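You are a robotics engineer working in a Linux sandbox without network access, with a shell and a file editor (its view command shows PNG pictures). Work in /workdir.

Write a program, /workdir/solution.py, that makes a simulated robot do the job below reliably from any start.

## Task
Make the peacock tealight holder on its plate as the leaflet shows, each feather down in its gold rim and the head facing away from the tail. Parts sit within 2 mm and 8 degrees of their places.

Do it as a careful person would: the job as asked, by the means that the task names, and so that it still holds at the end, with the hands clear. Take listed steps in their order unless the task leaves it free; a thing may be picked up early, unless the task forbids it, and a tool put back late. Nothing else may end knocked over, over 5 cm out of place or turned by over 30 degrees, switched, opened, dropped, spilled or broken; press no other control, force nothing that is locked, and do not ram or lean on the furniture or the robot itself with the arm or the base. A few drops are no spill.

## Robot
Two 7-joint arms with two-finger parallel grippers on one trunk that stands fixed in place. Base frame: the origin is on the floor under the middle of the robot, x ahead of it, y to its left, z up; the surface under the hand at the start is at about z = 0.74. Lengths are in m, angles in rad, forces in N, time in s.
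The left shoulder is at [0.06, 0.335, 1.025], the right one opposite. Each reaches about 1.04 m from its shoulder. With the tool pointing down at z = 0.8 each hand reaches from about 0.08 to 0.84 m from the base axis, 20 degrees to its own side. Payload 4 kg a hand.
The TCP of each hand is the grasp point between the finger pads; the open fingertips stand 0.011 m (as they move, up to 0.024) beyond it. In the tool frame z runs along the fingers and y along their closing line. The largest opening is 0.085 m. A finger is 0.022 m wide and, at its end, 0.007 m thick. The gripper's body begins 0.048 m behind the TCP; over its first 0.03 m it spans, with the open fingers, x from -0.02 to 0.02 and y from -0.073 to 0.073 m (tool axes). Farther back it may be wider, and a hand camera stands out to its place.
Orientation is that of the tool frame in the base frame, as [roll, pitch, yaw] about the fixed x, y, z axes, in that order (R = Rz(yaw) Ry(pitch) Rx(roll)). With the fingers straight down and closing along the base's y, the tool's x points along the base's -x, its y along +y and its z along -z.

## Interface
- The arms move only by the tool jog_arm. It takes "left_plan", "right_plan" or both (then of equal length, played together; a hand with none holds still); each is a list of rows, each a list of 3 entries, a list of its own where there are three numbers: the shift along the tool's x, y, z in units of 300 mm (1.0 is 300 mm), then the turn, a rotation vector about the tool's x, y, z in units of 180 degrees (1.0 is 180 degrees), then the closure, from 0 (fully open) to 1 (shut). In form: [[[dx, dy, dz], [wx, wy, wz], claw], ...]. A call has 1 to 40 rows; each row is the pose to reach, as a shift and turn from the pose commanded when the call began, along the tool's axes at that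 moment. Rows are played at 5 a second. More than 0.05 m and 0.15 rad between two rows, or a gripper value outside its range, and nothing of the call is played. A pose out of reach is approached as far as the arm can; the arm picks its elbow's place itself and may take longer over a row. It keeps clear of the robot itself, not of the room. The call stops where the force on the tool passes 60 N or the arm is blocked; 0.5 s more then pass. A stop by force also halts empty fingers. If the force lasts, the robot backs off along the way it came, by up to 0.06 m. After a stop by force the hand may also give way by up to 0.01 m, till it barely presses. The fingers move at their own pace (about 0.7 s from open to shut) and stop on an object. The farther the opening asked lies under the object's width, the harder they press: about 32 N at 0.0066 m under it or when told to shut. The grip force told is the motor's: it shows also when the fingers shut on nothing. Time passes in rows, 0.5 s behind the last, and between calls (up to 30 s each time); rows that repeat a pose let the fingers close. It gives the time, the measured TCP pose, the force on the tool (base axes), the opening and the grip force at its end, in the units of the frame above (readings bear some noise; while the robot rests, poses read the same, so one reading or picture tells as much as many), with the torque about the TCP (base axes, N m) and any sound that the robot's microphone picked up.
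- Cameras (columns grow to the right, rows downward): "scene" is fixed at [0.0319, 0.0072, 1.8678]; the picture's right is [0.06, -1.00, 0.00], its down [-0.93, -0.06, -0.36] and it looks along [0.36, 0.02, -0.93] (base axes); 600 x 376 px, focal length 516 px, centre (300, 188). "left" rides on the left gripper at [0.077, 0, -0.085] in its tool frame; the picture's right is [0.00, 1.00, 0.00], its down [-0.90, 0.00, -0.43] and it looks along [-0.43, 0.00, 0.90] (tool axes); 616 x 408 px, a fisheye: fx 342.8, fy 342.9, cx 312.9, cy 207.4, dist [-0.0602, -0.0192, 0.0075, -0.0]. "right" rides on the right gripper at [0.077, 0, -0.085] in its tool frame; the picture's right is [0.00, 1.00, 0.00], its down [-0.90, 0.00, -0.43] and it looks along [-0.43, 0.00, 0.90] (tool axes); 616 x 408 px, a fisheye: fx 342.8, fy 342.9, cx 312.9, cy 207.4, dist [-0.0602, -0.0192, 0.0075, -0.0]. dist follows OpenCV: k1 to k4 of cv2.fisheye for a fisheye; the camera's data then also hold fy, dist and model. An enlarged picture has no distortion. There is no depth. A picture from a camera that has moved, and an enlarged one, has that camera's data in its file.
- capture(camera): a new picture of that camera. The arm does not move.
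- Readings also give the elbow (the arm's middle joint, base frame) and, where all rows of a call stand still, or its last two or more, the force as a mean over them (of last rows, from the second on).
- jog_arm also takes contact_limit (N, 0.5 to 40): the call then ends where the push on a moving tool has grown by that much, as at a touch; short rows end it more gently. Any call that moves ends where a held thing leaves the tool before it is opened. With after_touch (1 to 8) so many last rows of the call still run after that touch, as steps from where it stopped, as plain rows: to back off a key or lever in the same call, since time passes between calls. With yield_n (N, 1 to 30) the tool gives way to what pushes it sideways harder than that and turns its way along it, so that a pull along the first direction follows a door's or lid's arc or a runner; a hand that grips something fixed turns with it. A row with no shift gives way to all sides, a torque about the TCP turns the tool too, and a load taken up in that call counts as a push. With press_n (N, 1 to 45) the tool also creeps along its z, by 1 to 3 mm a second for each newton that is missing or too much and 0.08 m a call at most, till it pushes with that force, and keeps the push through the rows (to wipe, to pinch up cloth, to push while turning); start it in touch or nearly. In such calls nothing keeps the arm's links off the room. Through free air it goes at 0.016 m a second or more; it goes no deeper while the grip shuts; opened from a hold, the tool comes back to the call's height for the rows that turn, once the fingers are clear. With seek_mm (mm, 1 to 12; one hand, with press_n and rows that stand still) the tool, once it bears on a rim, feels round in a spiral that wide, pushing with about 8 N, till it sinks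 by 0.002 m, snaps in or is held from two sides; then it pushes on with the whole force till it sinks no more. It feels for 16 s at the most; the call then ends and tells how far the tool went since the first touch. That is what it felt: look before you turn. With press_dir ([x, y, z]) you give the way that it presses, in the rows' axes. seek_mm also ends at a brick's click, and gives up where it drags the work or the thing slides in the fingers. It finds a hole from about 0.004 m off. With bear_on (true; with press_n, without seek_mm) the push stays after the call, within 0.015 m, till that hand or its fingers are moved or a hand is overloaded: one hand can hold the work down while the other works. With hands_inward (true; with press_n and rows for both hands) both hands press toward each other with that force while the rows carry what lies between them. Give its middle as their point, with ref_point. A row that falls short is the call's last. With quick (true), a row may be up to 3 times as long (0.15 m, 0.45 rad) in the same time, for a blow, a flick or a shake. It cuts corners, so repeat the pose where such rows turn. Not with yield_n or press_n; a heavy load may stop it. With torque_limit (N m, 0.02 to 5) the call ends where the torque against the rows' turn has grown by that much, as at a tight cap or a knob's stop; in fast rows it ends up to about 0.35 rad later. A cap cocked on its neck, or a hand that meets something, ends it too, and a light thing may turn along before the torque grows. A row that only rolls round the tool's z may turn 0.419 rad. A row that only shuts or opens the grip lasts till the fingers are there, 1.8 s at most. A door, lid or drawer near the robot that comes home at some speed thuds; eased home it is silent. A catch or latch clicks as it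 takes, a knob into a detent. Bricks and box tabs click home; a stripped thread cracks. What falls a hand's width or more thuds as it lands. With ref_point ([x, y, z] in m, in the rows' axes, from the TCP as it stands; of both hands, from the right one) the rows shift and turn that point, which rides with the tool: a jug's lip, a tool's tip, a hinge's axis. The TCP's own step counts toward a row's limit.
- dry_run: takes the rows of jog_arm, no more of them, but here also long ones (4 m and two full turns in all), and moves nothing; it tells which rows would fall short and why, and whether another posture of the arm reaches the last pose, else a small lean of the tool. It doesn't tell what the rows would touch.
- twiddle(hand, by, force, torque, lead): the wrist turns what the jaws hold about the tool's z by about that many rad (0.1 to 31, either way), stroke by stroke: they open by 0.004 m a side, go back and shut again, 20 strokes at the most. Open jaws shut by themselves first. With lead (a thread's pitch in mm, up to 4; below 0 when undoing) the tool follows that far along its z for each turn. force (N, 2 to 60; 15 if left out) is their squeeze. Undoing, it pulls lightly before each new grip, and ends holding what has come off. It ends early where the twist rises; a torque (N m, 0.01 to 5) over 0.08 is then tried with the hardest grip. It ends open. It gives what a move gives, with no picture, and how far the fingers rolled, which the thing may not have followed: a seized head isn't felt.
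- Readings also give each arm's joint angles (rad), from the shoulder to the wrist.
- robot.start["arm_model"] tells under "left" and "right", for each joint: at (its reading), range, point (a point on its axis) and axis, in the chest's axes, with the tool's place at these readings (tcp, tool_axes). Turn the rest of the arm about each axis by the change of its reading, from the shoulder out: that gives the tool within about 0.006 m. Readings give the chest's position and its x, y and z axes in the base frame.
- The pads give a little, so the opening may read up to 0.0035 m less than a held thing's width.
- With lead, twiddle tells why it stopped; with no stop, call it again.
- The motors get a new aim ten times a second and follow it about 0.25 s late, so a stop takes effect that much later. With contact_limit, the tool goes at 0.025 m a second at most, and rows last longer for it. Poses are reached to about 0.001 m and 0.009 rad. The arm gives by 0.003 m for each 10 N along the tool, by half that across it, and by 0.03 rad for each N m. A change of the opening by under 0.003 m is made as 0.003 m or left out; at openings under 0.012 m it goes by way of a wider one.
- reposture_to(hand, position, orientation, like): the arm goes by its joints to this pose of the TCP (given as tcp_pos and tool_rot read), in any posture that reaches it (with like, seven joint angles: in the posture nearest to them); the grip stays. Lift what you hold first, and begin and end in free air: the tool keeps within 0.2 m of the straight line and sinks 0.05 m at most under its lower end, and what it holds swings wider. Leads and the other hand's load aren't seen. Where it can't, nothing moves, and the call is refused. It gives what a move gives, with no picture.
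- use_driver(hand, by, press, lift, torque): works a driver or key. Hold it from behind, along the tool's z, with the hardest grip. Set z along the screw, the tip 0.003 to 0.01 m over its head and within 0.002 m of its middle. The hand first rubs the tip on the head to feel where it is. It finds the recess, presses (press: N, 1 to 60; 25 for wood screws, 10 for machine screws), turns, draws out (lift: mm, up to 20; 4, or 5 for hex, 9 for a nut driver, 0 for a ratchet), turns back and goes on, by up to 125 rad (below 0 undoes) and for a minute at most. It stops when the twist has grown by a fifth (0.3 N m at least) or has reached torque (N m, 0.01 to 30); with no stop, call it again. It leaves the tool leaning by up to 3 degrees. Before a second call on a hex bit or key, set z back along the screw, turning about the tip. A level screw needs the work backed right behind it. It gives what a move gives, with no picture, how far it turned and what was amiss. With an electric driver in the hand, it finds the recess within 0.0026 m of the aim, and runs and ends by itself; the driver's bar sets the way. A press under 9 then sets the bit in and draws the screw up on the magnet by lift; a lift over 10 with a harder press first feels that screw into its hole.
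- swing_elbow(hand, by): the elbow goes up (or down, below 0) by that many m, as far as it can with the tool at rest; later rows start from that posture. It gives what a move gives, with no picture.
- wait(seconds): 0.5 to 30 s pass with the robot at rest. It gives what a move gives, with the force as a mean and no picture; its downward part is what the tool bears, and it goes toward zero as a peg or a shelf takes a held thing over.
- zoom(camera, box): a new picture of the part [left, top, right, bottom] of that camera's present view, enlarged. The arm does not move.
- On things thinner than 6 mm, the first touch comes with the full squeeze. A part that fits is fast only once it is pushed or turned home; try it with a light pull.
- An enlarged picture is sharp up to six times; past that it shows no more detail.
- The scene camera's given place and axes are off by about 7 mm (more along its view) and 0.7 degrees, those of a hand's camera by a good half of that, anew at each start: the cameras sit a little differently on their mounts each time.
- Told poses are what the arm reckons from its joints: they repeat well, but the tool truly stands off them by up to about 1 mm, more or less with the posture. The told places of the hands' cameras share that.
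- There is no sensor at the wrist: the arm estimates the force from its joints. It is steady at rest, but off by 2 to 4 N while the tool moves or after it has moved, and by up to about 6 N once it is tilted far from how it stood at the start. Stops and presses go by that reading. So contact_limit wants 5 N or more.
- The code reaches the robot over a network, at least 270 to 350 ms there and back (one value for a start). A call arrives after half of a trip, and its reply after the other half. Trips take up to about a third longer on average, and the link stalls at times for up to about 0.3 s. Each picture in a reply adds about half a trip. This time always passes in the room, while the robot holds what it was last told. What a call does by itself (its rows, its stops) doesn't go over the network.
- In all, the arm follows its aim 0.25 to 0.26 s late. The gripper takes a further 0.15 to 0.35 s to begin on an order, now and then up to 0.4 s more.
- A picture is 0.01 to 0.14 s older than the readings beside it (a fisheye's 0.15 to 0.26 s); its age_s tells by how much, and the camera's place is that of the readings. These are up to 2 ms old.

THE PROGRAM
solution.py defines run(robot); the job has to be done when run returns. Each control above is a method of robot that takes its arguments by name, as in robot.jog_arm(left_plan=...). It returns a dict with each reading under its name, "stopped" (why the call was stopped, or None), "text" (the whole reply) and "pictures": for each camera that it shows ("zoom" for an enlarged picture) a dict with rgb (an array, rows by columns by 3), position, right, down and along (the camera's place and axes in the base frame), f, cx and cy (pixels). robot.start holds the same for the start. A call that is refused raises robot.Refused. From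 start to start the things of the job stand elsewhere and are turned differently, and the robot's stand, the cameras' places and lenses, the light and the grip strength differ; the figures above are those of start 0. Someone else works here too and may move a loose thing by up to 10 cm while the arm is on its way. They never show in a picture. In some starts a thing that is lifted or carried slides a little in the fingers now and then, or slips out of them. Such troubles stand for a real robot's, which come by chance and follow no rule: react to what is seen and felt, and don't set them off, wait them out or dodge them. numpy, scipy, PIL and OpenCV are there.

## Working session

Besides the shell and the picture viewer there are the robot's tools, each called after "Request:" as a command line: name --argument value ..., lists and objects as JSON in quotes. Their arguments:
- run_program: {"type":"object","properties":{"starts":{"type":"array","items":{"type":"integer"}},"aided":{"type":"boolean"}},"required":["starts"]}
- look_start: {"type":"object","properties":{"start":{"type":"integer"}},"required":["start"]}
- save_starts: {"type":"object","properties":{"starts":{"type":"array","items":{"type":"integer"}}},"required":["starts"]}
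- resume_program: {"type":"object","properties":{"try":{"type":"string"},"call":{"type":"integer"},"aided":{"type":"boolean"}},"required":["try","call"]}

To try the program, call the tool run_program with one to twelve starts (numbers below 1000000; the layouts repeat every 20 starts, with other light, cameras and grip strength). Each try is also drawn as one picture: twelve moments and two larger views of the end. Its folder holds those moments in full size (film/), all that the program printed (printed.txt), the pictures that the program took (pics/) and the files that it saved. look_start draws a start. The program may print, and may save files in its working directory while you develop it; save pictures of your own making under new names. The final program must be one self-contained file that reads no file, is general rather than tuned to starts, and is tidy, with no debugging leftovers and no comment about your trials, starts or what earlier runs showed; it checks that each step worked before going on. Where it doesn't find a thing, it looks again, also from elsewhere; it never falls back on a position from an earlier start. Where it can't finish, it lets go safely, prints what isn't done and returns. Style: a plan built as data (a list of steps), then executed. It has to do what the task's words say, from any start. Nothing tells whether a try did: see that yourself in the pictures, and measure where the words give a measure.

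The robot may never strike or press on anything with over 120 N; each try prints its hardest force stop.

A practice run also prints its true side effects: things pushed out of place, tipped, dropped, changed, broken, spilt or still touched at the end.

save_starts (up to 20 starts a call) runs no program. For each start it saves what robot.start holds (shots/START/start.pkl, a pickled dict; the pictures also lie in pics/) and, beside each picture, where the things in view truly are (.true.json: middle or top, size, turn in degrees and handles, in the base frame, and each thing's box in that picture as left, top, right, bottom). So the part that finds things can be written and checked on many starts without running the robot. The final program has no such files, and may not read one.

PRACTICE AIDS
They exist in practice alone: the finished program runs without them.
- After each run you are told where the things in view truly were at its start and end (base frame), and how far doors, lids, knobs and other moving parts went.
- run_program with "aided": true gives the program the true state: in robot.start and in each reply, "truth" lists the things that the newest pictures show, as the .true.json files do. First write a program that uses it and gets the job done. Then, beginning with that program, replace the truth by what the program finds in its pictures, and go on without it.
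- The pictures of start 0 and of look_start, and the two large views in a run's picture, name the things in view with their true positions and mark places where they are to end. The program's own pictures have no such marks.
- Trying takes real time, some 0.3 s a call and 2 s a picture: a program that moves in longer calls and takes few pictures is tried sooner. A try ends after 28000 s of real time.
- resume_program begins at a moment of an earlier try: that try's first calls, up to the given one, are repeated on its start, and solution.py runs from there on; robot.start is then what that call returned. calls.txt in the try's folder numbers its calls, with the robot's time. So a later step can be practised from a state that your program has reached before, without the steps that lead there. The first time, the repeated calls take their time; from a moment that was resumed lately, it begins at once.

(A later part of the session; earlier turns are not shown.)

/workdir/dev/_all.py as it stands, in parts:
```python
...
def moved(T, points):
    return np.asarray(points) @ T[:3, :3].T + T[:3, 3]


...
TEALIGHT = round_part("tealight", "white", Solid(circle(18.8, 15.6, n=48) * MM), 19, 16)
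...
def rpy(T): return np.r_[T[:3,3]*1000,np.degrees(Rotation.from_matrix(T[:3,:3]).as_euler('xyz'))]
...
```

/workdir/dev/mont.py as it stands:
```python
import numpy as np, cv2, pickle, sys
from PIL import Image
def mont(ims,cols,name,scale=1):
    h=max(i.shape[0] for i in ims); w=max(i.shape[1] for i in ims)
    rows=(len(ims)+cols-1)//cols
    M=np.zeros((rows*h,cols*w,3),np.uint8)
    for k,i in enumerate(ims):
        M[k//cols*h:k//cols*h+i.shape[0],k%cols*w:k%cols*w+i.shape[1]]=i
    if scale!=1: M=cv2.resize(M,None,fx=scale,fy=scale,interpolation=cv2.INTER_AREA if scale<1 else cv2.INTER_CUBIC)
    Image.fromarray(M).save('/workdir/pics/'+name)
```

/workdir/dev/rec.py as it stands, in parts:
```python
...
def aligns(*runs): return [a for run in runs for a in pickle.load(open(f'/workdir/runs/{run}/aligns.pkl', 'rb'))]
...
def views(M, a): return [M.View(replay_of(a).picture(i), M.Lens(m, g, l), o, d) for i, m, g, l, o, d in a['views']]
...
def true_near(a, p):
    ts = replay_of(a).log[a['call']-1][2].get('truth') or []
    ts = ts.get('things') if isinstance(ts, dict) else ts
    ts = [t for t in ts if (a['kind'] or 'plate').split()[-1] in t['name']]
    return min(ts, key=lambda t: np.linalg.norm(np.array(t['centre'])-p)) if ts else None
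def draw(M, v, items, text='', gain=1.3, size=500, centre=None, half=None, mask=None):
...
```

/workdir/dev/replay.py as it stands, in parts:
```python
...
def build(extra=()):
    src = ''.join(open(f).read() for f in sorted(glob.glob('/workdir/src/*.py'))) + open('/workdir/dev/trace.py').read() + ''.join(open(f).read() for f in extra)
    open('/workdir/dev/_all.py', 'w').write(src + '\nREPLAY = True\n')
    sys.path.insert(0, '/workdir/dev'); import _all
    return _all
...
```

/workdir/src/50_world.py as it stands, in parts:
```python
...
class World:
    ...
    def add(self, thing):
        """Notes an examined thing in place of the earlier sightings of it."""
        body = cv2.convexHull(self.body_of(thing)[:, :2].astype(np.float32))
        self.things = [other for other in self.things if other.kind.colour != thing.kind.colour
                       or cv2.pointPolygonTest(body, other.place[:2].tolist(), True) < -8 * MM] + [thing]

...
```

```bash
cd /workdir && cat src/80_builder.py
```

```text
# ---------------------------------------------------------------- doing the work

LOOKOUT_HEIGHT = 1.09
PARKING = {"left": tool_down((0.33, 0.52, LOOKOUT_HEIGHT), -np.pi / 2),
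           "right": tool_down((0.33, -0.58, LOOKOUT_HEIGHT), np.pi / 2)}
LOOKOUTS = {"left": ((0.30, 0.33), (0.52, 0.33), (0.52, 0.06), (0.30, 0.06)),
            "right": ((0.30, -0.44), (0.52, -0.44), (0.52, -0.18), (0.30, -0.18))}
TOUCH = 7.0             # N
SQUEEZE = 9 * MM        # how far under a part's width the fingers are told to close
HELD_AS_EXPECTED = 0.6  # the support from which a held part counts as sitting where it should
ATTEMPTS = 16


class Builder:
    """Moves one arm at a time while the other is parked."""

    def __init__(self, robot):
        self.arms = [Arm(robot, side) for side in ("left", "right")]
        self.world = World()

    # ---- moving

    def travel(self, arm, goal):
        for other in self.arms:
            if other is not arm:
                self.park(other)
        self.arm = arm
        self.follow(arm, goal)

    def park(self, arm):
        if span(arm.aim[:3, 3] - PARKING[arm.side][:3, 3]) > 0.01:
            self.follow(arm, PARKING[arm.side])

    def follow(self, arm, goal):
        for T, joints in route(arm, goal, self.world.relief()):
            if not (arm.glide(T) if joints is None else arm.hop(T, joints)):
                reason = arm.stopped or "it fell short"
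                self.check_load(arm)
                raise Trouble(f"the {arm.side} arm was stopped on its way: {reason}")

    def by_turn(self):
        """The arms, the one at work first."""
        return sorted(self.arms, key=lambda arm: arm is not self.arm)

    # ---- getting to know the table

    def look_around(self):
        """Wide views of the whole table."""
        views = []
        for arm in self.by_turn():
            for x, y in LOOKOUTS[arm.side]:
                poses = (tool_down((x, y, LOOKOUT_HEIGHT), np.pi + swing) for swing in (0, 0.3, -0.3, 0.6, -0.6))
                lookout = next((T for T in poses if arm.chain.solve(T) is not None), None)
                if lookout is not None:
                    self.travel(arm, lookout)
                    arm.set_opening(FULL_OPENING)
                    views.append(arm.look())
        return views

    def survey(self, views):
        """Finds the furniture, the plate and the loose things anew."""
        world = self.world
        world.find_furniture(views)
        if not world.find_plate(views):
            raise Trouble("the plate was not found")
        world.things = [thing for thing in world.things if thing.pose is not None]
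        for view in views:
            world.notice(view)

    def get_ready(self):
        """Surveys the table and calibrates both hand cameras."""
        world = self.world
        for arm in self.arms:
            arm.glide(raised(arm.aim, max(LOOKOUT_HEIGHT - arm.aim[2, 3], 0)))
        views = balanced(self.look_around(), WORK_AREA + UP * world.felt)
        world.find_furniture(views)
        views = balanced(views, moved(world.mat, FELT.points))
        self.survey(views)
        heights = {arm: self.calibrate(arm) for arm in self.by_turn()}
        world.plate[2, 3] = np.mean(list(heights.values()))
        world.table = world.plate[2, 3] - PLATE_THICKNESS - MAT_THICKNESS
        for arm, height in heights.items():
            arm.lens.lift += world.plate[2, 3] - height
        world.find_furniture(views)
        for thing in [thing for thing in world.things if thing.kind is HEAD]:
            if thing in world.things:
                self.examine(thing)

    def calibrate(self, arm):
        """Calibrates an arm's camera on the plate; gives the height of the plate as that arm has it."""
        world, views = self.world, []
        for side, slant in ((2.0, (0.3, 0)), (np.pi, (0.15, 0)), (-2.0, (0.3, 0))):
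            middle = moved(world.plate, (0.025, 0, 0))
            poses = viewpoints(arm, middle, [slant], 0.28, world.relief(), side)
            if poses:
                self.travel(arm, poses[0])
                views.append(arm.look(middle, 0.15))
        if len(views) < 2:
            raise Trouble(f"the {arm.side} arm cannot look at the plate")
        plate, misfit = calibrate(arm.lens, views, arm.look(arm.aim[:3, 3], 0.085), world.plate)
        if misfit > 6:
            raise Trouble("the views of the plate do not agree")
        world.plate = raised(plate, world.plate[2, 3] - plate[2, 3])
        return plate[2, 3]

    def track_plate(self, views, reach=5 * MM, unseen=False):
        """Brings the plate's pose up to date; says whether it is about where it was, or unseen if too little of it shows."""
        world, load = self.world, self.arm.load

        def hidden(view):
            held = [moved(view.tool @ load.pose, piece) for piece in load.kind.pieces] if load else []
            return view.gripper() | view.cover(held + world.seated_bodies(), 0.6 * MM / view.cell)

        give = (reach, reach, 1e-5, 1e-4, 1e-4, reach / 0.7)
        fit = align(PLATE_EDGES, "shine", views, world.plate, reach, give, hidden, exact=False)
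        if fit.expected < 25:
            return unseen
        if fit.support > 0.55:
            world.plate = fit.pose
        return fit.support > 0.55

    def refind_plate(self, arm):
        """Looks for a plate that has been moved, from above its last place."""
        world = self.world
        for side in (np.pi, np.pi / 2, -np.pi / 2):
            poses = viewpoints(arm, moved(world.plate, (0.025, 0, 0)), [(0.15, 0)], 0.33, world.relief(), side)
            if not poses:
                continue
            self.travel(arm, poses[0])
            wide = arm.look()
            if world.find_plate([wide]) and self.track_plate([arm.look(moved(world.plate, (0.025, 0, 0)), 0.15)], 10 * MM):
                world.things = [thing for thing in world.things if not world.on_plate(thing.place)]
                return
        raise Trouble("the plate was lost from sight")

    def look_closely(self, point, radius, slants=((0.48, 0.26), (0.12, -0.26)), side=None):
        """Views of a spot from two angles, taken by whichever arm can get there."""
        relief, distance = self.world.relief(), max(0.21, 0.13 + 1.4 * radius)
        for tilts, arm in product(((0.0,), (0.3, -0.3, 0.6, -0.6)), self.by_turn()):
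            poses = viewpoints(arm, point, slants, distance, relief, side, tilts)
            if poses:
                views = []
                for T in poses:
                    self.travel(arm, T)
                    arm.set_opening(FULL_OPENING)
                    views.append(arm.look(point, radius))
                return views
        raise Trouble("a spot cannot be looked at")

    # ---- finding parts

    def examine(self, thing):
        """Looks closely at a loose thing; gives what is there, with its pose, or None."""
        world, kind = self.world, thing.kind
        views = self.look_closely(thing.place, kind.radius + (0.04 if thing.pose is None else 0.025))
        found = None
        if thing.pose is not None:
            fit = fit_part(world, kind, views, thing.pose, 3 * MM)
            if fit.support > 0.85 * thing.support:
                found = Thing(kind, moved(fit.pose, kind.middle), fit.pose, support=fit.support)
        found = found or identify(world, views, thing)
        world.forget(thing)
        world.notice(self.arm.look())
        if found is None:
            return None
        world.add(found)
        if found.kind.form == "feather":
            T = face_up(found, views)
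            if T is None:
                side = heading(found.pose[:3, 2])
                T = face_up(found, self.look_closely(found.place, 0.04, [(0.6, 0)], side))
            if T is None:
                raise Trouble("the side with the gem could not be told")
            found.pose = T
        elif found.kind.is_ring and found.pose[2, 2] < 0:
            found.pose = turned_over(found.kind, found.pose)
        found.pose = levelled(world, found.kind, found.pose)
        return found

    def find(self, slot):
        """A part for the slot, freshly looked at; it may turn out to be seated already."""
        world, kind = self.world, slot.kind
        for _ in range(2):
            for _ in range(8):
                options = [thing for thing in world.things
                           if thing.kind is kind or thing.pose is None and thing.kind.colour == kind.colour]
                if not options:
                    break
                best = min(options, key=lambda thing: (
                    thing.kind is not kind, not world.on_plate(thing.place), thing.failures,
                    thing.pose is None and thing.sightings < 2, span(thing.place - self.arm.aim[:3, 3])))
                found = self.is_at(slot, best) and self.inspect(slot, best) or self.examine(best)
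                if found and found.kind is kind:
                    found.failures = best.failures
                    return found
            self.survey(self.look_around())
            self.refind_plate(self.arm)
        raise Trouble(f"no {kind.name} was found")

    def is_at(self, slot, thing):
        return span((thing.place - moved(self.seat(slot), slot.kind.middle))[:2]) < 0.8 * slot.kind.radius

    def examine_neighbours(self, thing):
        for other in list(self.world.things):
            close = span((other.place - thing.place)[:2]) < thing.kind.radius + other.kind.radius + 25 * MM
            if close and other.pose is None and other.kind in PARTS and other in self.world.things:
                self.examine(other)

    # ---- picking up

    def seat(self, slot):
        """Where the slot's part belongs, in the base frame."""
        follows = self.world.seated[slot.holder][:2, 3] / 2 if slot.holder else (0, 0)
        return self.world.plate @ shift(*follows) @ slot.seat

    def target(self, slot):
        """Where the hand has to bring the slot's part."""
        return raised(self.seat(slot), slot.drop)

    def choose_grasp(self, thing, slot):
        """An arm and a grasp, if possible one that also seats the part; twice None if there is none."""
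        relief, seat, options = self.world.relief(without=thing), self.target(slot), []
        seating, moving = grasps(thing, seat, relief)
        for candidates in (seating[:60], moving):
            for grasp, arm in product(candidates, self.arms):
                if options and grasp.cost > options[0][2].cost + 1:
                    break
                if not can_pick(arm, thing, grasp, relief):
                    continue
                tools = [thing.pose @ grasp.tool]
                if candidates is not moving:
                    tools.append(seating_pose(arm, Load(thing.kind, grasp, inv(grasp.settled)), seat, relief))
                if tools[-1] is not None:
                    wrist = [arm.joints[6]] + [arm.chain.solve(T)[6] for T in tools]
                    options.append((grasp.cost + 0.1 * np.abs(np.diff(wrist)).sum() + 0.5 * (arm is not self.arm), arm, grasp))
            if options:
                return min(options, key=lambda option: option[0])[1:]
        return None, None

    def drag(self, thing):
        """Draws a feather that the fingers cannot get round into the open, with their tips on top of it."""
        for arm in self.by_turn():
            poses = thing.kind.form == "feather" and dragging_poses(arm, thing, self.world.relief(without=thing))
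            if poses:
                self.travel(arm, raised(poses[0], 0.02))
                arm.set_opening(DRAG_OPENING)
                arm.glide(raised(poses[0], -2 * MM), pace=1.5 * MM, contact_limit=5.0)
                way = (poses[1] - poses[0])[:3, 3]
                arm.glide(shift(*way) @ arm.aim, pace=2 * MM, press_n=5.0)
                arm.glide(raised(arm.aim, 0.03), pace=0.01)
                thing.place, thing.pose = thing.place + way, shift(*way) @ thing.pose
                return
        raise Trouble(f"no grasp was found for the {thing.kind.name}")

    def nudge(self, thing):
        """Frees a bangle that has caught on the post's edge; gripped there, it would clamp the post."""
        for arm in self.by_turn():
            poses = nudging_poses(arm, thing, self.world.plate, self.world.relief(without=thing))
            if poses:
                self.travel(arm, raised(poses[0], 0.02))
                arm.set_opening(DRAG_OPENING)
                arm.glide(poses[0], pace=3 * MM, contact_limit=TOUCH)
                if not arm.glide(poses[1], pace=1 * MM, rest=1, contact_limit=TOUCH):
                    arm.glide(shift(*poses[1][:2, 3] - arm.aim[:2, 3]) @ arm.aim, pace=1 * MM, rest=3, press_n=5.0)
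                arm.glide(raised(arm.aim, 0.03), pace=0.01)
                return
        raise Trouble(f"the {thing.kind.name} on the post cannot be reached")

    def pick(self, arm, thing, grasp):
        world, kind, width = self.world, thing.kind, grasp.hold.width
        back = standoff(kind, grasp)
        self.travel(arm, backed(thing.pose @ grasp.tool, back))
        arm.set_opening(width + 2 * grasp.gap)
        fit = fit_part(world, kind, [arm.look(thing.place, kind.radius + 0.015)], thing.pose, 5 * MM, give=SLIDING)
        if fit.support < CONVINCING:
            raise Trouble(f"the {kind.name} is no longer where it was")
        tool = fit.pose @ grasp.tool
        arm.glide(backed(tool, back - 12 * MM))
        reached = arm.glide(tool, pace=3 * MM, contact_limit=TOUCH)
        if reached:
            arm.set_opening(width - SQUEEZE)
            if arm.stopped:
                arm.glide(arm.aim, rest=1)
        if not reached or not (arm.gripping and arm.opening < width + 3.5 * MM):
            arm.set_opening(width + 2 * grasp.gap)
            arm.glide(backed(arm.aim, back))
            raise Trouble(f"the fingers did not close on the {kind.name}")
        missed = inv(arm.tcp) @ fit.pose @ grasp.tool
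        held = shift(missed[0, 3], 0, missed[2, 3]) @ inv(grasp.settled)
        arm.load = Load(kind, grasp, held, held)
        world.forget(thing)
        seen = measure_load(arm.load, arm.look(thing.place, 0.06), search=True)
        if seen.support > HELD_AS_EXPECTED:
            arm.load.pose = arm.load.taken = seen.pose
        below = world.relief().gap(moved(fit.pose, kind.body), WIDE)
        arm.glide(raised(arm.aim, 22 * MM - min(below, 0)), pace=0.01)
        self.check_load(arm)

    def check_load(self, arm):
        """Makes sure that the hand still holds its part; if not, notes where that fell."""
        load = arm.load
        if load and arm.stopped:
            arm.glide(arm.aim, rest=2)
        if load and not arm.gripping:
            arm.load = None
            place = moved(arm.tcp @ load.pose, load.kind.middle)
            self.world.things.append(Thing(load.kind, np.r_[place[:2], self.world.ground(place) + 7 * MM], sightings=2))
            raise Trouble(f"the {load.kind.name} slipped out of the fingers")

    def watch_load(self, arm, slot):
        """Takes a picture round the held part and measures how it sits in the fingers."""
        load = arm.load
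        view = arm.look(moved(arm.aim @ load.pose, load.kind.middle), 0.06)
        seen = measure_load(load, view, 0.0 if slot.drop else self.world.plate[2, 3] + slot.entry + 1.5 * MM)
        slid = moved(seen.pose, load.kind.middle) - moved(load.taken, load.kind.middle)
        if seen.support < HELD_AS_EXPECTED or abs(slid[0]) > 1 * MM:
            arm.glide(raised(arm.aim, 0.015), pace=0.005)
            self.check_load(arm)
            raise Trouble(f"the {load.kind.name} has moved in the fingers")
        load.pose = seen.pose
        return view

    # ---- putting down

    def line_up(self, arm, slot, height):
        """Brings the held part to a height over its seat; says whether the plate was seen where it should be."""
        for n, tolerance in enumerate(np.array([0.3, 0.45, 0.55, 0.65, 0.75]) * MM):
            view = self.watch_load(arm, slot)
            if not self.track_plate([view], unseen=n > 0):
                return False
            part, seat = view.tool @ arm.load.pose, self.target(slot)
            if slot.kind.form == "round":
                seat = pose(upright(part)[:3, :3], seat[:3, 3])
            goal = raised(seat, height)
            off = untwist(inv(goal) @ part)
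            if span(off[:2]) < tolerance and abs(off[2]) < 1.5 * MM and span(off[3:]) < 1.5 * DEG:
                break
            arm.glide(goal @ inv(part) @ arm.aim, pace=0.01, rest=1)
            self.check_load(arm)
        return True

    def insert(self, arm, slot):
        """Lowers the held part into its seat; says whether it got there."""
        world, depth = self.world, slot.entry - slot.seat[2, 3] - slot.drop
        for _ in range(4):
            tool = seating_pose(arm, arm.load, self.target(slot), world.relief(), -0.5 * MM)
            if tool is None:
                return False
            self.travel(arm, raised(tool, depth + 25 * MM))
            if not self.line_up(arm, slot, depth + 3 * MM):
                arm.glide(raised(arm.aim, 0.04))
                self.refind_plate(arm)
                continue
            height = (arm.tcp @ arm.load.pose)[2, 3] - self.target(slot)[2, 3]
            arm.glide(raised(arm.aim, -height - 0.3 * MM), pace=1.2 * MM, contact_limit=TOUCH)
            self.check_load(arm)
            if (arm.tcp @ arm.load.pose)[2, 3] - self.target(slot)[2, 3] < max(1.5 * MM, depth - 6 * MM):
                self.watch_load(arm, slot)
                return True
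            arm.glide(raised(arm.aim, 0.02), pace=0.005)
        return False

    def let_go(self, arm):
        """Opens the fingers a little and draws them clear; gives the part as a loose thing."""
        load, arm.load = arm.load, None
        T = arm.tcp @ load.pose
        if load.kind.is_ring:
            arm.set_opening(load.grasp.hold.width - 2 * MM, rest=4)     # it springs back round before it falls
        arm.set_opening(load.grasp.hold.width + 2 * load.kind.gaps[-1])
        level = angle_between(T[:3, 2], UP) < 15 * DEG
        if not level:
            arm.glide(drawn_aside(arm.aim), pace=0.004)
        arm.glide(backed(arm.aim, standoff(load.kind, load.grasp)), pace=0.01)
        thing = Thing(load.kind, moved(T, load.kind.middle), T if level else None, sightings=2)
        self.world.things.append(thing)
        return thing

    def lay_down(self, arm, slot):
        """Lays the held part on the felt, as nearly upright as the hand can, where an arm can take it on."""
        world, seat = self.world, self.seat(slot)

        def reaches(other, point):
            return any(other.chain.solve(tool_down(point + 0.03 * UP, side)) is not None for side in (2.0, -2.0))

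        spots = free_spots(world, slot.kind, seat[:3, 3])
        placers = [other for other in self.arms if reaches(other, seat[:3, 3])] or self.arms
        handy = [spot for spot in spots if any(reaches(other, spot) for other in placers)]
        tool = laying_pose(arm, handy[:8], world.relief())
        if tool is None:
            tool = laying_pose(arm, spots, world.relief())
        if tool is None:
            raise Trouble(f"no place was found to lay the {slot.kind.name} down")
        self.travel(arm, raised(tool, 0.03))
        arm.glide(raised(tool, 8 * MM), pace=0.005, contact_limit=TOUCH)
        arm.glide(tool, pace=1.5 * MM, contact_limit=TOUCH)
        self.check_load(arm)
        self.let_go(arm)

    # ---- checking

    def inspect(self, slot, thing=None):
        """Looks at the slot; gives the part that is there, if any, and notes it as seated or as loose."""
        world, kind = self.world, slot.kind
        world.seated.pop(slot, None)
        for _ in range(2):
            views = self.look_closely(moved(self.seat(slot), kind.middle), 0.065)
            if self.track_plate(views):
                break
            self.refind_plate(self.arm)
        fit = fit_seated(world, slot, views, self.seat(slot))
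        found = Thing(kind, moved(fit.pose, kind.middle), fit.pose, support=fit.support)
        if fit.support > CONVINCING and kind.form == "feather":
            found.pose = face_up(found, views)
        if fit.support <= CONVINCING or found.pose is None:
            return None
        world.forget(thing)
        world.add(found)
        if slot.holds(inv(world.plate) @ found.pose):
            world.forget(found)
            world.seated[slot] = inv(world.plate) @ found.pose
        return found

    def review(self):
        """Checks that everything seated so far, and not covered by a later part, is still in its place."""
        world = self.world
        self.refind_plate(self.arm)
        views = self.look_closely(moved(world.plate, (0.025, 0, 0.01)), 0.14, ((0.4, 0.2), (0.2, -0.2)))
        self.track_plate(views)
        for slot in list(world.seated):
            covered = any(span((other.seat - slot.seat)[:2, 3]) < 1 * MM and other.seat[2, 3] > slot.seat[2, 3]
                          for other in world.seated)
            if not covered:
                fit = fit_seated(world, slot, views, world.plate @ world.seated[slot])
                if fit.support < CONVINCING or not slot.holds(inv(world.plate) @ fit.pose):
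                    self.inspect(slot)

    # ---- one step

    def attempt(self, slot):
        """Takes a part and seats it, or does what makes that possible in the next attempt."""
        thing = self.find(slot)
        if slot in self.world.seated:
            return
        if slot.kind.is_ring and self.is_at(slot, thing):
            self.nudge(thing)
            return
        self.examine_neighbours(thing)
        thing.failures += 1
        arm, grasp = self.choose_grasp(thing, slot)
        if grasp is None:
            self.drag(thing)
            return
        self.pick(arm, thing, grasp)
        if self.insert(arm, slot):
            self.inspect(slot, self.let_go(arm))
        else:
            self.lay_down(arm, slot)

    def free_hands(self, slot):
        """Puts down whatever a hand still holds."""
        for arm in self.arms:
            try:
                self.check_load(arm)
                if arm.load:
                    self.lay_down(arm, slot)
            except Trouble:
                if arm.load:
                    drop = self.world.relief().gap(moved(arm.tcp, arm.extent()), NEAR)
                    arm.glide(raised(arm.aim, -drop), pace=0.004, contact_limit=TOUCH)
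                    self.let_go(arm)
```

```bash
cd /workdir && cat dev/trace.py dev/short.py dev/rec.py dev/tv.sh dev/lg.py dev/ed.py; ls; ls runs 2>/dev/null | tail -20
```

```text
# ---- development tracing (not part of the program)
import pickle, time, traceback, functools
np.set_printoptions(suppress=True, linewidth=220, precision=1)
LOG, LINES, CLOCK = [], [], [0.0]
def rpy(T): return np.r_[T[:3,3]*1000,np.degrees(Rotation.from_matrix(T[:3,:3]).as_euler('xyz'))]
def say(*a): LINES.append(f"[{len(LOG):4d} {CLOCK[0]:6.0f}] "+' '.join(str(x) for x in a))
class Recorder:
    def __init__(s, robot): s.robot, s.start, s.Refused = robot, robot.start, robot.Refused
    def __getattr__(s, name):
        def call(**k):
            try: r = getattr(s.robot, name)(**k)
            except s.robot.Refused as e:
                LOG.append((name, k, str(e))); say('REFUSED', name, e); raise
            q = dict(r); q['pictures'] = {c: {a: b for a, b in p.items() if a != 'rgb'} for c, p in r.get('pictures', {}).items()}
            LOG.append((name, k, q)); CLOCK[0] = r.get('time', CLOCK[0])
            if r.get('stopped'): say('STOPPED', name, r['stopped'])
            return r
        return call
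def wrap(owner, name, show):
    f = owner[name] if isinstance(owner, dict) else getattr(owner, name)
    @functools.wraps(f)
    def g(*a, **k):
        t0 = time.process_time()
        try: r = f(*a, **k)
        except Trouble as e:
            say(name, 'TROUBLE', e); raise
        try: m = show(r, *a, **k)
        except Exception as e: m = f'(trace error {e!r})'
        if m is not None: say(name, m, '(%.1fs)' % (time.process_time()-t0) if time.process_time()-t0 > 3 else '')
        return r
    if isinstance(owner, dict): owner[name] = g
    else: setattr(owner, name, g)
def th(t): return None if t is None else f"{t.kind.name} {rpy(t.pose) if t.pose is not None else t.place*1000} s{t.support:.2f} n{t.sightings}"
def gr(g): return f"w{g.hold.width*1000:.0f} gap{g.gap*1000:.1f} lean{lean(g.settled)/DEG:.0f} cost{g.cost:.1f} {rpy(g.tool)}"
G = globals()
_align = align
LAST = []
def align(*a, **k):
    f = _align(*a, **k); LAST.append((a[3], f)); del LAST[:-6]; return f
def lastfit(i): s, f = LAST[i]; return f"s{f.support:.2f}/{f.expected} d{rpy(inv(s)@f.pose)}"
wrap(Builder, 'survey', lambda r, b, v: f"plate {rpy(b.world.plate)} mat {rpy(b.world.mat)} leaflet {rpy(b.world.leaflet)} grey {[a.lens.grey for a in b.arms]}\n" + '\n'.join('      '+th(t) for t in b.world.things))
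wrap(G, 'calibrate', lambda r, lens, *a: f"{rpy(r[0])} misfit {r[1]:.1f} mount {untwist(lens.mount)*1000}")
wrap(Builder, 'examine', lambda r, b, t: f"{b.arm.side} {th(t)} -> {th(r)} " + (f"mid {r.place*1000} "+truth(r.place) if r else ''))
wrap(Builder, 'choose_grasp', lambda r, b, t, s: f"{r[0].side} {gr(r[1])} tool {rpy(t.pose@r[1].tool)}" if r[0] else 'none')
wrap(Builder, 'drag', lambda r, b, t: th(t))
wrap(Builder, 'pick', lambda r, b, a, t, g: f"opening {a.opening*1000:.1f} F {a.squeeze} load {rpy(inv(a.load.pose))}")
def truth(p, T=np.eye(4)):
    r = LOG[-1][2] if LOG and not isinstance(LOG[-1][2], str) else {}
    ts = r.get('truth'); ts = ts.get('things') if isinstance(ts, dict) else ts
    if not ts: return ''
    t = min(ts, key=lambda t: span(np.array(t['centre'])-p)+('plate' in t['name']))
    return f"TRUE {t['name'][:12]} {moved(inv(T),t['centre'])*1000} yaw{t['yaw']-heading(T[:3,0])/DEG:.0f} tilt{t['tilt']}"
def ml(r, l, v, *a, **k):
    m = moved(r.pose, l.kind.middle)
    return f"s{r.support:.2f} d{(m-moved(l.taken,l.kind.middle))[:2]*1000} yaw{untwist(inv(l.taken)@r.pose)[5]/DEG:.1f} mid {m*1000} " + truth(moved(v.tool, m), v.tool)
wrap(G, 'measure_load', ml)
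wrap(Builder, 'track_plate', lambda r, b, *a, **k: f"{r} {lastfit(-1)}")
def lu(r, b, a, s, h): return f"{r} off {rpy(inv(b.target(s))@a.tcp@a.load.pose)} aim-tcp {(a.aim-a.tcp)[:3,3]*1000}"
wrap(Builder, 'line_up', lu)
wrap(Builder, 'insert', lambda r, b, a, s: f"{r} off {rpy(inv(b.target(s))@a.tcp@a.load.pose)} force {a.force}")
wrap(Builder, 'nudge', lambda r, b, t: th(t))
wrap(Builder, 'inspect', lambda r, b, s, t=None: f"{s}: {s in b.world.seated} " + (str(rpy(inv(b.world.plate@s.seat)@r.pose)) if r else 'NONE') + ' ' + ' '.join('%.2f' % f.support for _, f in LAST) + ' ' + truth(moved(b.seat(s), s.kind.middle), b.seat(s)))
wrap(Builder, 'lay_down', lambda r, b, a, s: th(b.world.things[-1]))
wrap(Builder, 'refind_plate', lambda r, b, a: rpy(b.world.plate))
wrap(Builder, 'review', lambda r, b: len(b.world.seated))
wrap(Builder, 'attempt', lambda r, b, s: f"==== {s} {s in b.world.seated}")
wrap(G, 'route', lambda r, a, g, rel: f"{a.side} {len(r)} legs" if len(r) > 3 else None)
_run = run
def run(robot):
    t0 = time.time()
    try: _run(Recorder(robot))
    except Exception:
        say(traceback.format_exc()); print(traceback.format_exc()[-1500:])
    finally:
        print('calls', len(LOG), 'sim', round(CLOCK[0]), 'cpu', round(time.process_time()), 'real', round(time.time()-t0))
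        if 'REPLAY' not in G:
            st = dict(robot.start); st.pop('pictures', None)
            pickle.dump(dict(start=st, log=LOG), open('log.pkl', 'wb'))
            open('trace.txt', 'w').write('\n'.join(LINES)+'\n')
PLAN[:] = PLAN[12:]
ATTEMPTS = 6
def execute(builder, plan):
    for slot in plan:
        for _ in range(ATTEMPTS):
            try: builder.attempt(slot)
            except Trouble as trouble:
                print(f"{slot}: {trouble}"); builder.free_hands(slot)
            if slot in builder.world.seated: break
        else:
            if slot.kind.form == 'round': return
    persist(builder.review, 'review')
"""rec.py run...: replays tries with their own program and stores light records of all align calls in runs/X/aligns.pkl"""
import sys, importlib.util, pickle; sys.path.insert(0,'/workdir/dev')
from replay import *
def record(run):
    spec = importlib.util.spec_from_file_location('old', f'/workdir/runs/{run}/solution.py'); M = importlib.util.module_from_spec(spec); sys.modules['old']=M; spec.loader.exec_module(M); M.REPLAY = True
    R = Replay(run); A = []; B = []; f = M.align; pic = R.picture
    R.picture = lambda i: dict(pic(i), index=i)
    def g(*a, **k):
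        r = f(*a, **k); m = a[0]; w = B[0].world; arm = B[0].arm
        ms = [m, getattr(m, 'shape', None), getattr(getattr(m, 'shape', None), 'shape', None)]
        kind = [q.name for q in M.PARTS if any(x is y and x is not None for x in ms for y in (q.outline[0], q.shape, getattr(q, 'face', None)))]
        fr = sys._getframe(1); who = [fr.f_code.co_name]
        while fr.f_back and len(who) < 10: fr = fr.f_back; who.append(fr.f_code.co_name)
        A.append(dict(run=run, call=R.i, who=[n for n in who if n not in ('g', '<listcomp>', '<genexpr>', 'best_of', 'fit', 'align')], kind=kind[0] if kind else None, colour=a[1], start=a[3], reach=a[4], give=k.get('give', a[5] if len(a) > 5 else None),
                      views=[(v.picture['index'], v.lens.mount, v.lens.grey, v.lens.lift, v.opening, v.distance) for v in a[2]], pose=r.pose, support=r.support, count=r.expected,
                      matrix=getattr(m, 'matrix', None), plate=w.plate, table=w.table, seated={str(s): T for s, T in w.seated.items()},
                      load=arm.load and (arm.load.kind.name, arm.load.pose, arm.load.grasp.hold.width)))
        return r
    M.align = g
    init = M.Builder.__init__
    def keep(s, r): init(s, r); B.append(s)
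    M.Builder.__init__ = keep
    try: M.run(R)
    except End as e: print('replay:', e)
    pickle.dump(A, open(f'/workdir/runs/{run}/aligns.pkl', 'wb'))
RS = {}
def aligns(*runs): return [a for run in runs for a in pickle.load(open(f'/workdir/runs/{run}/aligns.pkl', 'rb'))]
def replay_of(a):
    if a['run'] not in RS: RS[a['run']] = Replay(a['run'])
    return RS[a['run']]
def views(M, a): return [M.View(replay_of(a).picture(i), M.Lens(m, g, l), o, d) for i, m, g, l, o, d in a['views']]
def kind_of(M, a): return next(k for k in M.PARTS if k.name == a['kind'])
def true_near(a, p):
    ts = replay_of(a).log[a['call']-1][2].get('truth') or []
    ts = ts.get('things') if isinstance(ts, dict) else ts
    ts = [t for t in ts if (a['kind'] or 'plate').split()[-1] in t['name']]
    return min(ts, key=lambda t: np.linalg.norm(np.array(t['centre'])-p)) if ts else None
def draw(M, v, items, text='', gain=1.3, size=500, centre=None, half=None, mask=None):
    im = np.clip(255*(v.raw/255.)**(1/gain), 0, 255).astype(np.uint8)
    if mask is not None: im[mask] = im[mask]*0.7+(0, 0, 60)
    x0 = y0 = 0
    if centre is not None:
        c = np.round(v.project(centre)).astype(int); r = int(half/np.linalg.norm(centre-v.eye)*v.f)
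        im = cv2.getRectSubPix(im, (2*r+1, 2*r+1), (float(c[0]), float(c[1]))); x0, y0 = c-r
    sc = size/im.shape[1]; im = cv2.resize(im, None, fx=sc, fy=sc, interpolation=cv2.INTER_CUBIC if sc > 1 else cv2.INTER_AREA)
    for (model, T), col in zip(items, ((0, 255, 255), (255, 255, 0), (255, 0, 255))):
        pts = model.outline(v, T)[0] if hasattr(model, 'outline') else model
        for p in (v.project(M.moved(T, pts))-(x0, y0)+.5)*sc-.5:
            if abs(p).max() < 5000: cv2.circle(im, tuple(np.round(p*16).astype(int)), 12, col, -1, cv2.LINE_AA, 4)
    cv2.putText(im, text, (3, 16), 0, 0.55, (255, 255, 255), 2)
    return im
if __name__ == '__main__':
    for run in sys.argv[1:]: record(run)
#!/bin/bash
# tv.sh run: the trace without the routine lines
grep -v "^      " /workdir/runs/$1/trace.txt | grep -v "track_plate True\|line_up True\|calibrate\|survey\|attempt ====.*True" | grep -v "measure_load s\(1.00\|0.[789]\)" | sed 's/  */ /g; s/small green feather/green/g; s/large \(teal\|blue\) feather/\1/g; s/TRUE.*//' | cut -c1-${2:-170}
"""lg.py run from to [word]: calls with the readings of the arm at work and the truth of a named thing"""
import sys; from replay import *
np.set_printoptions(precision=1,suppress=True,linewidth=200)
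L=Replay(sys.argv[1]).log; side='right'
for i in range(int(sys.argv[2]),int(sys.argv[3])):
    n,k,r=L[i]
    side=k.get('hand') or k.get('camera') or ('left' if 'left_plan' in k else 'right')
    if isinstance(r,str): print(i,n,'REFUSED'); continue
    if side+'_tcp_pos' not in r: continue
    rows=k.get(side+'_plan'); ts=r.get('truth') or []; ts=ts['things'] if isinstance(ts,dict) else ts
    p=np.array(r[side+'_tcp_pos'])
    t=min([t for t in ts if len(sys.argv)>4 and sys.argv[4] in t['name']],key=lambda t:np.linalg.norm(t['centre']-p),default=None)
    print(i,n[:4],side[0],f'{len(rows)}r o{(1-rows[-1][2])*85.3:.1f}' if rows else '',p*1e3,'w%.1f'%(r[side+'_gripper_width']*1e3),'g',r.get(side+'_gripper_force'),r[side+'_wrist_force'],(r['stopped'] or '')[:45],t and (np.array(t['centre'])*1e3,t['tilt'],t['yaw']) or '')
def sub(path, a, b, n=1):
    path='/workdir/src/'+path
    s=open(path).read(); assert s.count(a)>=1,(path,a); open(path,'w').write(s.replace(a,b) if n==0 else s.replace(a,b,n))
def block(path, start, end, new):
    """replace from the line starting with `start` up to (not incl.) `end` (None: end of file)"""
    path='/workdir/src/'+path
    s=open(path).read(); i=s.index(start); j=len(s) if end is None else s.index(end,i+len(start)); open(path,'w').write(s[:i]+new+s[j:])
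build.sh
dev
ov.py
pics
runs
shots
solution.py
src
start0
012_start11
012_start5
013_start0
013_start1
013_start11
013_start5
014_start0
015_start1
015_start2
015_start4
016_start1
016_start2
016_start4
017_start1
017_start11
017_start2
018_start0
018_start3
018_start4
018_start5
```

```bash
cd /workdir/dev && (python rec.py 017_start1 017_start2 > /tmp/r1.txt 2>&1 & python rec.py 017_start11 016_start4 > /tmp/r2.txt 2>&1; wait); tail -3 /tmp/r1.txt /tmp/r2.txt; cat replay.py; ./tv.sh 017_start11 | awk -F'[][ ]+' '$2>=150' | head -70
```

```text
"""replay(run, stop): runs the present program on a recorded try's replies."""
import sys, glob, os, pickle, cv2, numpy as np
def build(extra=()):
    src = ''.join(open(f).read() for f in sorted(glob.glob('/workdir/src/*.py'))) + open('/workdir/dev/trace.py').read() + ''.join(open(f).read() for f in extra)
    open('/workdir/dev/_all.py', 'w').write(src + '\nREPLAY = True\n')
    sys.path.insert(0, '/workdir/dev'); import _all
    return _all
class End(BaseException): pass
class Replay:
    class Refused(Exception): pass
    def __init__(s, run, stop=10**9):
        D = pickle.load(open(f'/workdir/runs/{run}/log.pkl', 'rb')); s.start, s.log, s.i, s.stop = D['start'], D['log'], 0, stop
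        files = sorted(glob.glob(f'/workdir/runs/{run}/pics/*_zoom.png'), key=lambda f: int(os.path.basename(f).split('_')[0]))
        s.files = dict(zip([i for i, l in enumerate(s.log) if l[0] == 'zoom'], files))
    def picture(s, i):
        return dict(s.log[i][2]['pictures']['zoom'], rgb=cv2.imread(s.files[i])[..., ::-1].copy())
    def __getattr__(s, name):
        def call(**k):
            if s.i >= min(s.stop, len(s.log)): raise End('end')
            n, kk, r = s.log[s.i]
            if n != name: raise End(f'diverged at {s.i}: {name} for {n}')
            if isinstance(r, str): s.i += 1; raise s.Refused(r)
            if n == 'zoom': r = dict(r, pictures={'zoom': s.picture(s.i)})
            s.i += 1
            return r
        return call
[ 152 346] pick opening 44.8 F 28.9 load [ 4. -2.4 34.7 -180. -10. 150. ] 
[ 158 355] insert True off [ 0.3 0.3 0.4 -0. -0.1 6.2] force [0.2 0.7 2.4] 
[ 165 365] inspect candle cup in the post: True [ 0.3 0.1 0. -0. 0. 4.7] 0.94 0.99 0.97 0.94 0.93 0.92 
[ 170 371] examine right tealight [ 616.5 -341.7 747.5] s0.80 n3 -> None 
[ 175 377] examine right tealight [ 605.8 -334.8 747.5] s0.80 n1 -> tealight [ 596.3 -338.8 748. -17.3 26.9 -34.9] s0.90 n1 mid [ 600.5 -338.8 754.8] 
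[ 175 377] choose_grasp right w38 gap3.5 lean10 cost0.8 [ -4. -1.1 31.4 -180. 10. -165. ] tool [ 609.4 -337.8 776.8 -171.4 -20.5 163.5] 
[ 183 392] measure_load s0.66 d[0. 0.2] yaw0.0 mid [ 0.3 0.2 23.4] 
[ 184 394] pick opening 38.0 F 34.9 load [ -3.6 -1.2 31.1 180. 10. -165. ] 
[ 186 398] measure_load s0.65 d[0. 0.1] yaw-0.0 mid [ 0.3 0.3 23.4] 
[ 188 400] measure_load s0.53 d[0. 0.1] yaw0.0 mid [ 0.3 0.3 23.4] 
[ 189 402] line_up TROUBLE the tealight has moved in the fingers
[ 189 402] insert TROUBLE the tealight has moved in the fingers
[ 189 402] attempt TROUBLE the tealight has moved in the fingers
[ 195 412] lay_down tealight [ 396.4 -264. 751.8 0.2 0.1 -63.6] s0.80 n2 
[ 201 419] examine right tealight [ 396.4 -264. 751.8 0.2 0.1 -63.6] s0.80 n2 -> tealight [ 395.6 -262.5 751.3 4.1 2.2 -65.6] s0.82 n1 mid [ 395.2 -263. 759.3] 
[ 201 419] choose_grasp right w38 gap3.5 lean0 cost-1.9 [ 0. 0. 30.7 180. 0. 135. ] tool [ 394. -264.5 781.9 178.6 -4.4 69.4] 
[ 204 429] pick TROUBLE the tealight is no longer where it was
[ 204 429] attempt TROUBLE the tealight is no longer where it was
[ 210 438] examine right tealight [ 211. -129.6 747.5] s0.80 n1 -> None 
[ 215 445] examine right tealight [177. 138.1 747. ] s0.80 n1 -> None 
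[ 220 468] examine right tealight [ 395.6 -262.5 751.3 4.1 2.2 -65.6] s0.82 n1 -> tealight [ 394.9 -263.4 751.5 0. -0. -86.9] s0.73 n1 mid [ 394.9 -263.4 759.6] 
[ 220 468] choose_grasp right w38 gap3.5 lean0 cost-2.1 [ 0. 0. 30.7 180. 0. -60. ] tool [ 394.9 -263.4 782.2 -180. 0. -146.9] 
[ 228 483] pick opening 37.6 F 35.6 load [ -0.3 -0. 30.7 -180. 0. -60. ] 
[ 237 494] insert True off [ 0.1 -0.1 0.2 0.1 -0.1 -74.8] force [-0.8 1.1 3.4] 
[ 244 505] inspect tealight in the cup: True [ 0.5 1. 0.2 1.9 -0.5 -14.1] 0.81 0.99 0.68 0.90 0.90 0.89 
[ 249 512] examine right peacock head [ 574.1 -452.1 747.5] s0.80 n6 -> peacock head [ 569.1 -431.6 752.6 96.7 -17.7 10.6] s0.80 n1 mid [ 580.8 -470.3 749. ] 
[ 249 512] choose_grasp right w22 gap9.0 lean70 cost14.7 [ 6. 20. 31.5 -180. -70. -105. ] tool [ 576. -464.5 769.8 -176.9 26.3 -76.3] 
[ 258 532] pick opening 18.0 F 16.1 load [ 6.6 19.3 31.5 180. -70. -106.1] 
[ 258 532] insert False off [-183.5 354.5 17.2 96.6 -18.7 -170. ] force [-0.7 0.8 -0.4] 
[ 258 532] route right 4 legs 
[ 267 552] lay_down peacock head [ 389.8 -289.3 792.1] s0.80 n2 
[ 267 552] attempt ==== peacock head in its socket False 
[ 274 564] examine right peacock head [ 389.8 -289.3 792.1] s0.80 n2 -> peacock head [ 381.5 -286. 766. 99.5 -0.5 25.3] s0.76 n1 mid [ 401.4 -320.7 759.3] 
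[ 274 564] choose_grasp right w22 gap9.0 lean40 cost7.3 [ 0.6 16.5 39. 180. 40. 90. ] tool [ 399.5 -323. 775.8 179. -59.5 116.2] 
[ 282 592] pick opening 17.6 F 15.7 load [ -0.7 17.3 38.7 180. 40. 90.1] 
[ 283 592] REFUSED reposture_to it found no way there; nothing moved
[ 290 612] STOPPED jog_arm stopped in row 7 (right hand): the force on the tool changed by as much as was asked; the commanded pose now lies on the row's line, as far alo
[ 303 626] STOPPED jog_arm stopped in row 6 (right hand): the force on the tool changed by as much as was asked; the commanded pose now lies on the row's line, as far alo
[ 309 633] measure_load s0.69 d[ 0. -0.1] yaw-0.0 mid [-14.4 3.7 9.7] 
[ 316 641] STOPPED jog_arm stopped in row 6 (right hand): the force on the tool changed by as much as was asked; the commanded pose now lies on the row's line, as far alo
[ 327 654] STOPPED jog_arm stopped in row 7 (right hand): the force on the tool changed by as much as was asked; the commanded pose now lies on the row's line, as far alo
[ 328 656] insert False off [ 0.7 0.3 30.8 0.3 0.3 0.3] force [-1. 0. 0.] 
[ 334 667] lay_down peacock head [ 468.3 -272. 751.7 0. 0.1 -179.7] s0.80 n2 
[ 334 667] attempt ==== peacock head in its socket False (3.2s)
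[ 342 678] examine right peacock head [ 468.3 -272. 751.7 0. 0.1 -179.7] s0.80 n2 -> peacock head [ 469.5 -271.7 751.5 0. -0. -164.3] s0.74 n1 mid [ 466.5 -272.5 791.8] 
[ 342 678] choose_grasp right w22 gap9.0 lean0 cost-2.7 [ 0.6 0. 44. 180. 0. 180. ] tool [ 468.9 -271.8 795.6 180. 0. 15.7] 
[ 350 701] pick opening 17.6 F 15.9 load [ 0.4 -0. 44.1 180. -0. -180. ] 
[ 357 712] insert True off [ 0.1 0.2 0. -0.2 -0.2 -0.4] force [-1.1 0.9 2.8] 
[ 364 722] track_plate False s0.53/201 d[-0.2 0.7 -0. 0. -0. 0.1] 
[ 367 734] refind_plate [446.5 -76.3 763.5 -0. 0. 0.2] 
[ 371 740] inspect peacock head in its socket: True [-0.6 -0.3 -0. 0. -0. -1.6] 0.65 0.68 0.73 0.72 0.72 0.72 
[ 374 743] refind_plate [446.2 -76.4 763.5 -0. 0. 0.2] 
[ 378 748] review 6 tail: option used in invalid context -- 3
```

```bash
cd /workdir/dev && cat > t1.py <<'E'
from rec import *
from mont import mont
M=build()
A=[a for a in aligns('017_start1','017_start2','017_start11') if a['kind']=='tealight']
ims=[]
seen=set()
for a in A:
    key=(a['run'],a['views'][0][0])
    best=max((b for b in A if (b['run'],b['views'][0][0])==key),key=lambda b:b['support'])
    if key in seen: continue
    seen.add(key); a=best
    t=true_near(a,a['pose'][:3,3])
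    print(a['run'][4:],a['call'],a['who'][:2],a['colour'],round(a['support'],2),a['count'],M.rpy(a['pose']), t and (np.array(t['centre'])*1000,t['tilt']))
    if a['run']=='017_start11':
        v=views(M,a)[0]
        ims.append(draw(M,v,[(M.TEALIGHT.shape,a['pose'])],f"{a['call']} {a['who'][1]} {a['support']:.2f}",size=300,centre=M.moved(a['pose'],M.TEALIGHT.middle),half=0.04,gain=1.0))
print(len(ims))
mont(ims[:15],5,'m.png')
E
python t1.py
```

```text
start1 210 ['fit_part', 'identify'] white 0.84 296 [ 578.9 -435.6  739.9   -1.     1.3   -3. ] (array([ 580., -436.,  748.]), 0)
start1 215 ['fit_part', 'pick'] white 0.41 148 [ 579.1 -435.1  739.9   -0.     0.    -2.8] (array([ 580., -436.,  748.]), 0)
start1 220 ['fit_part', 'examine'] white 0.88 296 [ 579.2 -435.9  740.4   -0.3    1.5    6.4] (array([ 580., -436.,  748.]), 0)
start1 225 ['fit_part', 'pick'] white 0.72 148 [ 578.9 -435.4  739.9    0.    -0.     7.3] (array([ 580., -436.,  748.]), 0)
start1 229 ['measure_load', 'pick'] any 0.73 98 [ 578.9 -435.2  740.1   -0.1   -0.     7.3] (array([ 580., -436.,  748.]), 0)
start1 234 ['measure_load', 'watch_load'] any 0.7 97 [ 402.8 -176.   829.1   -0.1   -0.     7.3] (array([ 403., -176.,  837.]), 0)
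start1 236 ['measure_load', 'watch_load'] any 0.82 98 [ 402.9 -174.7  806.4   -0.1   -0.     7.3] (array([ 404., -175.,  815.]), 0)
start1 238 ['measure_load', 'watch_load'] any 0.86 97 [ 403.9 -175.2  807.8   -0.1   -0.     7.3] (array([ 404., -176.,  816.]), 0)
start1 240 ['measure_load', 'watch_load'] any 0.7 98 [ 402.8 -174.5  806.3    0.4    0.1    7.3] (array([ 403., -175.,  815.]), 0)
start1 242 ['measure_load', 'watch_load'] any 0.79 97 [ 402.8 -175.7  807.4   -0.1   -0.1    7.3] (array([ 404., -176.,  815.]), 0)
start1 244 ['measure_load', 'watch_load'] any 0.81 98 [ 402.6 -175.8  797.8   -0.1   -0.1    7.3] (array([ 403., -176.,  806.]), 0)
start1 251 ['fit_part', 'fit_seated'] white 0.97 296 [ 402.9 -176.6  798.9   -0.4    1.4   -2. ] (array([ 403., -176.,  806.]), 0)
start1 289 ['fit_part', 'fit_seated'] white 0.78 296 [ 401.5 -176.6  798.9   -0.4    1.4   -4.8] (array([ 403., -176.,  806.]), 0)
start2 188 ['fit_part', 'identify'] white 0.85 296 [ 571.2 -240.5  751.4    2.3   -2.4    0.6] (array([ 570., -241.,  759.]), 0)
start2 219 ['fit_part', 'examine'] white 0.75 296 [ 572.  -240.8  749.8    2.    -4.8    6.3] (array([ 570., -241.,  759.]), 0)
start2 223 ['fit_part', 'pick'] white 0.47 148 [ 572.6 -239.4  749.8    2.    -4.8   16.1] (array([ 570., -241.,  759.]), 0)
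start2 227 ['measure_load', 'pick'] any 0.58 99 [ 572.7 -239.6  749.8    1.9   -4.6   16.2] (array([ 570., -241.,  759.]), 0)
start2 230 ['measure_load', 'watch_load'] any 0.64 99 [506.  -24.9 829.    0.1   0.3  16.3] (array([504., -25., 838.]), 5)
start2 232 ['measure_load', 'watch_load'] any 0.69 100 [507.1 -24.8 806.7  -0.1  -0.2  16.3] (array([505., -25., 816.]), 5)
start2 234 ['measure_load', 'watch_load'] any 0.67 100 [506.1 -24.6 807.   -0.1  -0.3  16.3] (array([504., -25., 816.]), 5)
start2 236 ['measure_load', 'watch_load'] any 0.71 100 [506.4 -24.1 798.   -0.   -0.3  16.3] (array([505., -24., 807.]), 5)
start2 243 ['fit_part', 'fit_seated'] white 0.92 296 [506.3 -23.9 798.   -0.4  -1.5  -6.9] (array([505., -24., 806.]), 0)
start2 277 ['fit_part', 'fit_seated'] white 0.85 296 [506.4 -24.  796.1   0.5  -0.7  -2. ] (array([505., -24., 806.]), 0)
start11 174 ['fit_part', 'identify'] white 0.9 296 [ 596.3 -338.8  748.   -17.3   26.9  -34.9] (array([ 599., -338.,  756.]), 31)
start11 179 ['fit_part', 'pick'] white 0.49 148 [ 596.1 -338.3  748.   -17.3   26.9  -36.9] (array([ 599., -338.,  756.]), 31)
start11 183 ['measure_load', 'pick'] any 0.66 98 [ 596.3 -338.   748.1  -17.4   26.9  -37. ] (array([ 599., -338.,  756.]), 30)
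start11 186 ['measure_load', 'watch_load'] any 0.65 99 [446.5 -76.6 829.9   0.1   0.2 -33.6] (array([445., -76., 839.]), 1)
start11 188 ['measure_load', 'watch_load'] any 0.53 98 [446.6 -76.7 807.6  -0.   -0.3 -33.6] (array([445., -76., 817.]), 2)
start11 200 ['fit_part', 'examine'] white 0.82 296 [ 395.6 -262.5  751.3    4.1    2.2  -65.6] (array([ 395., -263.,  759.]), 0)
start11 204 ['fit_part', 'pick'] white 0.35 148 [ 395.9 -261.4  751.3    4.1    2.2  -55.4] (array([ 395., -263.,  759.]), 0)
start11 209 ['fit_part', 'identify'] white 0.08 209 [ 182.1 -122.   832.5   -0.9   54.3  -12.5] (array([ 395., -263.,  759.]), 0)
start11 219 ['fit_part', 'examine'] white 0.73 296 [ 395.  -263.4  751.6    1.1   -0.1  -86.9] (array([ 395., -263.,  759.]), 0)
start11 223 ['fit_part', 'pick'] white 0.53 148 [ 395.1 -263.5  751.5    0.    -0.   -89.6] (array([ 395., -263.,  759.]), 0)
start11 227 ['measure_load', 'pick'] any 0.92 98 [ 395.1 -263.8  751.8   -0.    -0.   -89.5] (array([ 395., -263.,  759.]), 0)
start11 231 ['measure_load', 'watch_load'] any 0.9 99 [446.2 -76.2 830.2   0.1  -0.1 -74.6] (array([445., -76., 837.]), 0)
start11 233 ['measure_load', 'watch_load'] any 0.96 99 [447.1 -76.8 807.1   0.1  -0.1 -74.6] (array([446., -77., 814.]), 0)
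start11 235 ['measure_load', 'watch_load'] any 0.93 99 [446.8 -76.  808.1   0.1  -0.1 -74.6] (array([446., -76., 815.]), 0)
start11 237 ['measure_load', 'watch_load'] any 0.81 98 [446.9 -76.5 798.7   0.1  -0.  -74.6] (array([446., -76., 806.]), 0)
start11 244 ['fit_part', 'fit_seated'] white 0.9 296 [446.8 -75.6 798.7   1.9  -0.5 -13.9] (array([446., -76., 806.]), 0)
start11 378 ['fit_part', 'fit_seated'] white 0.91 296 [446.9 -75.2 798.7   1.9  -0.5 -21.9] (array([446., -76., 806.]), 0)
17
```

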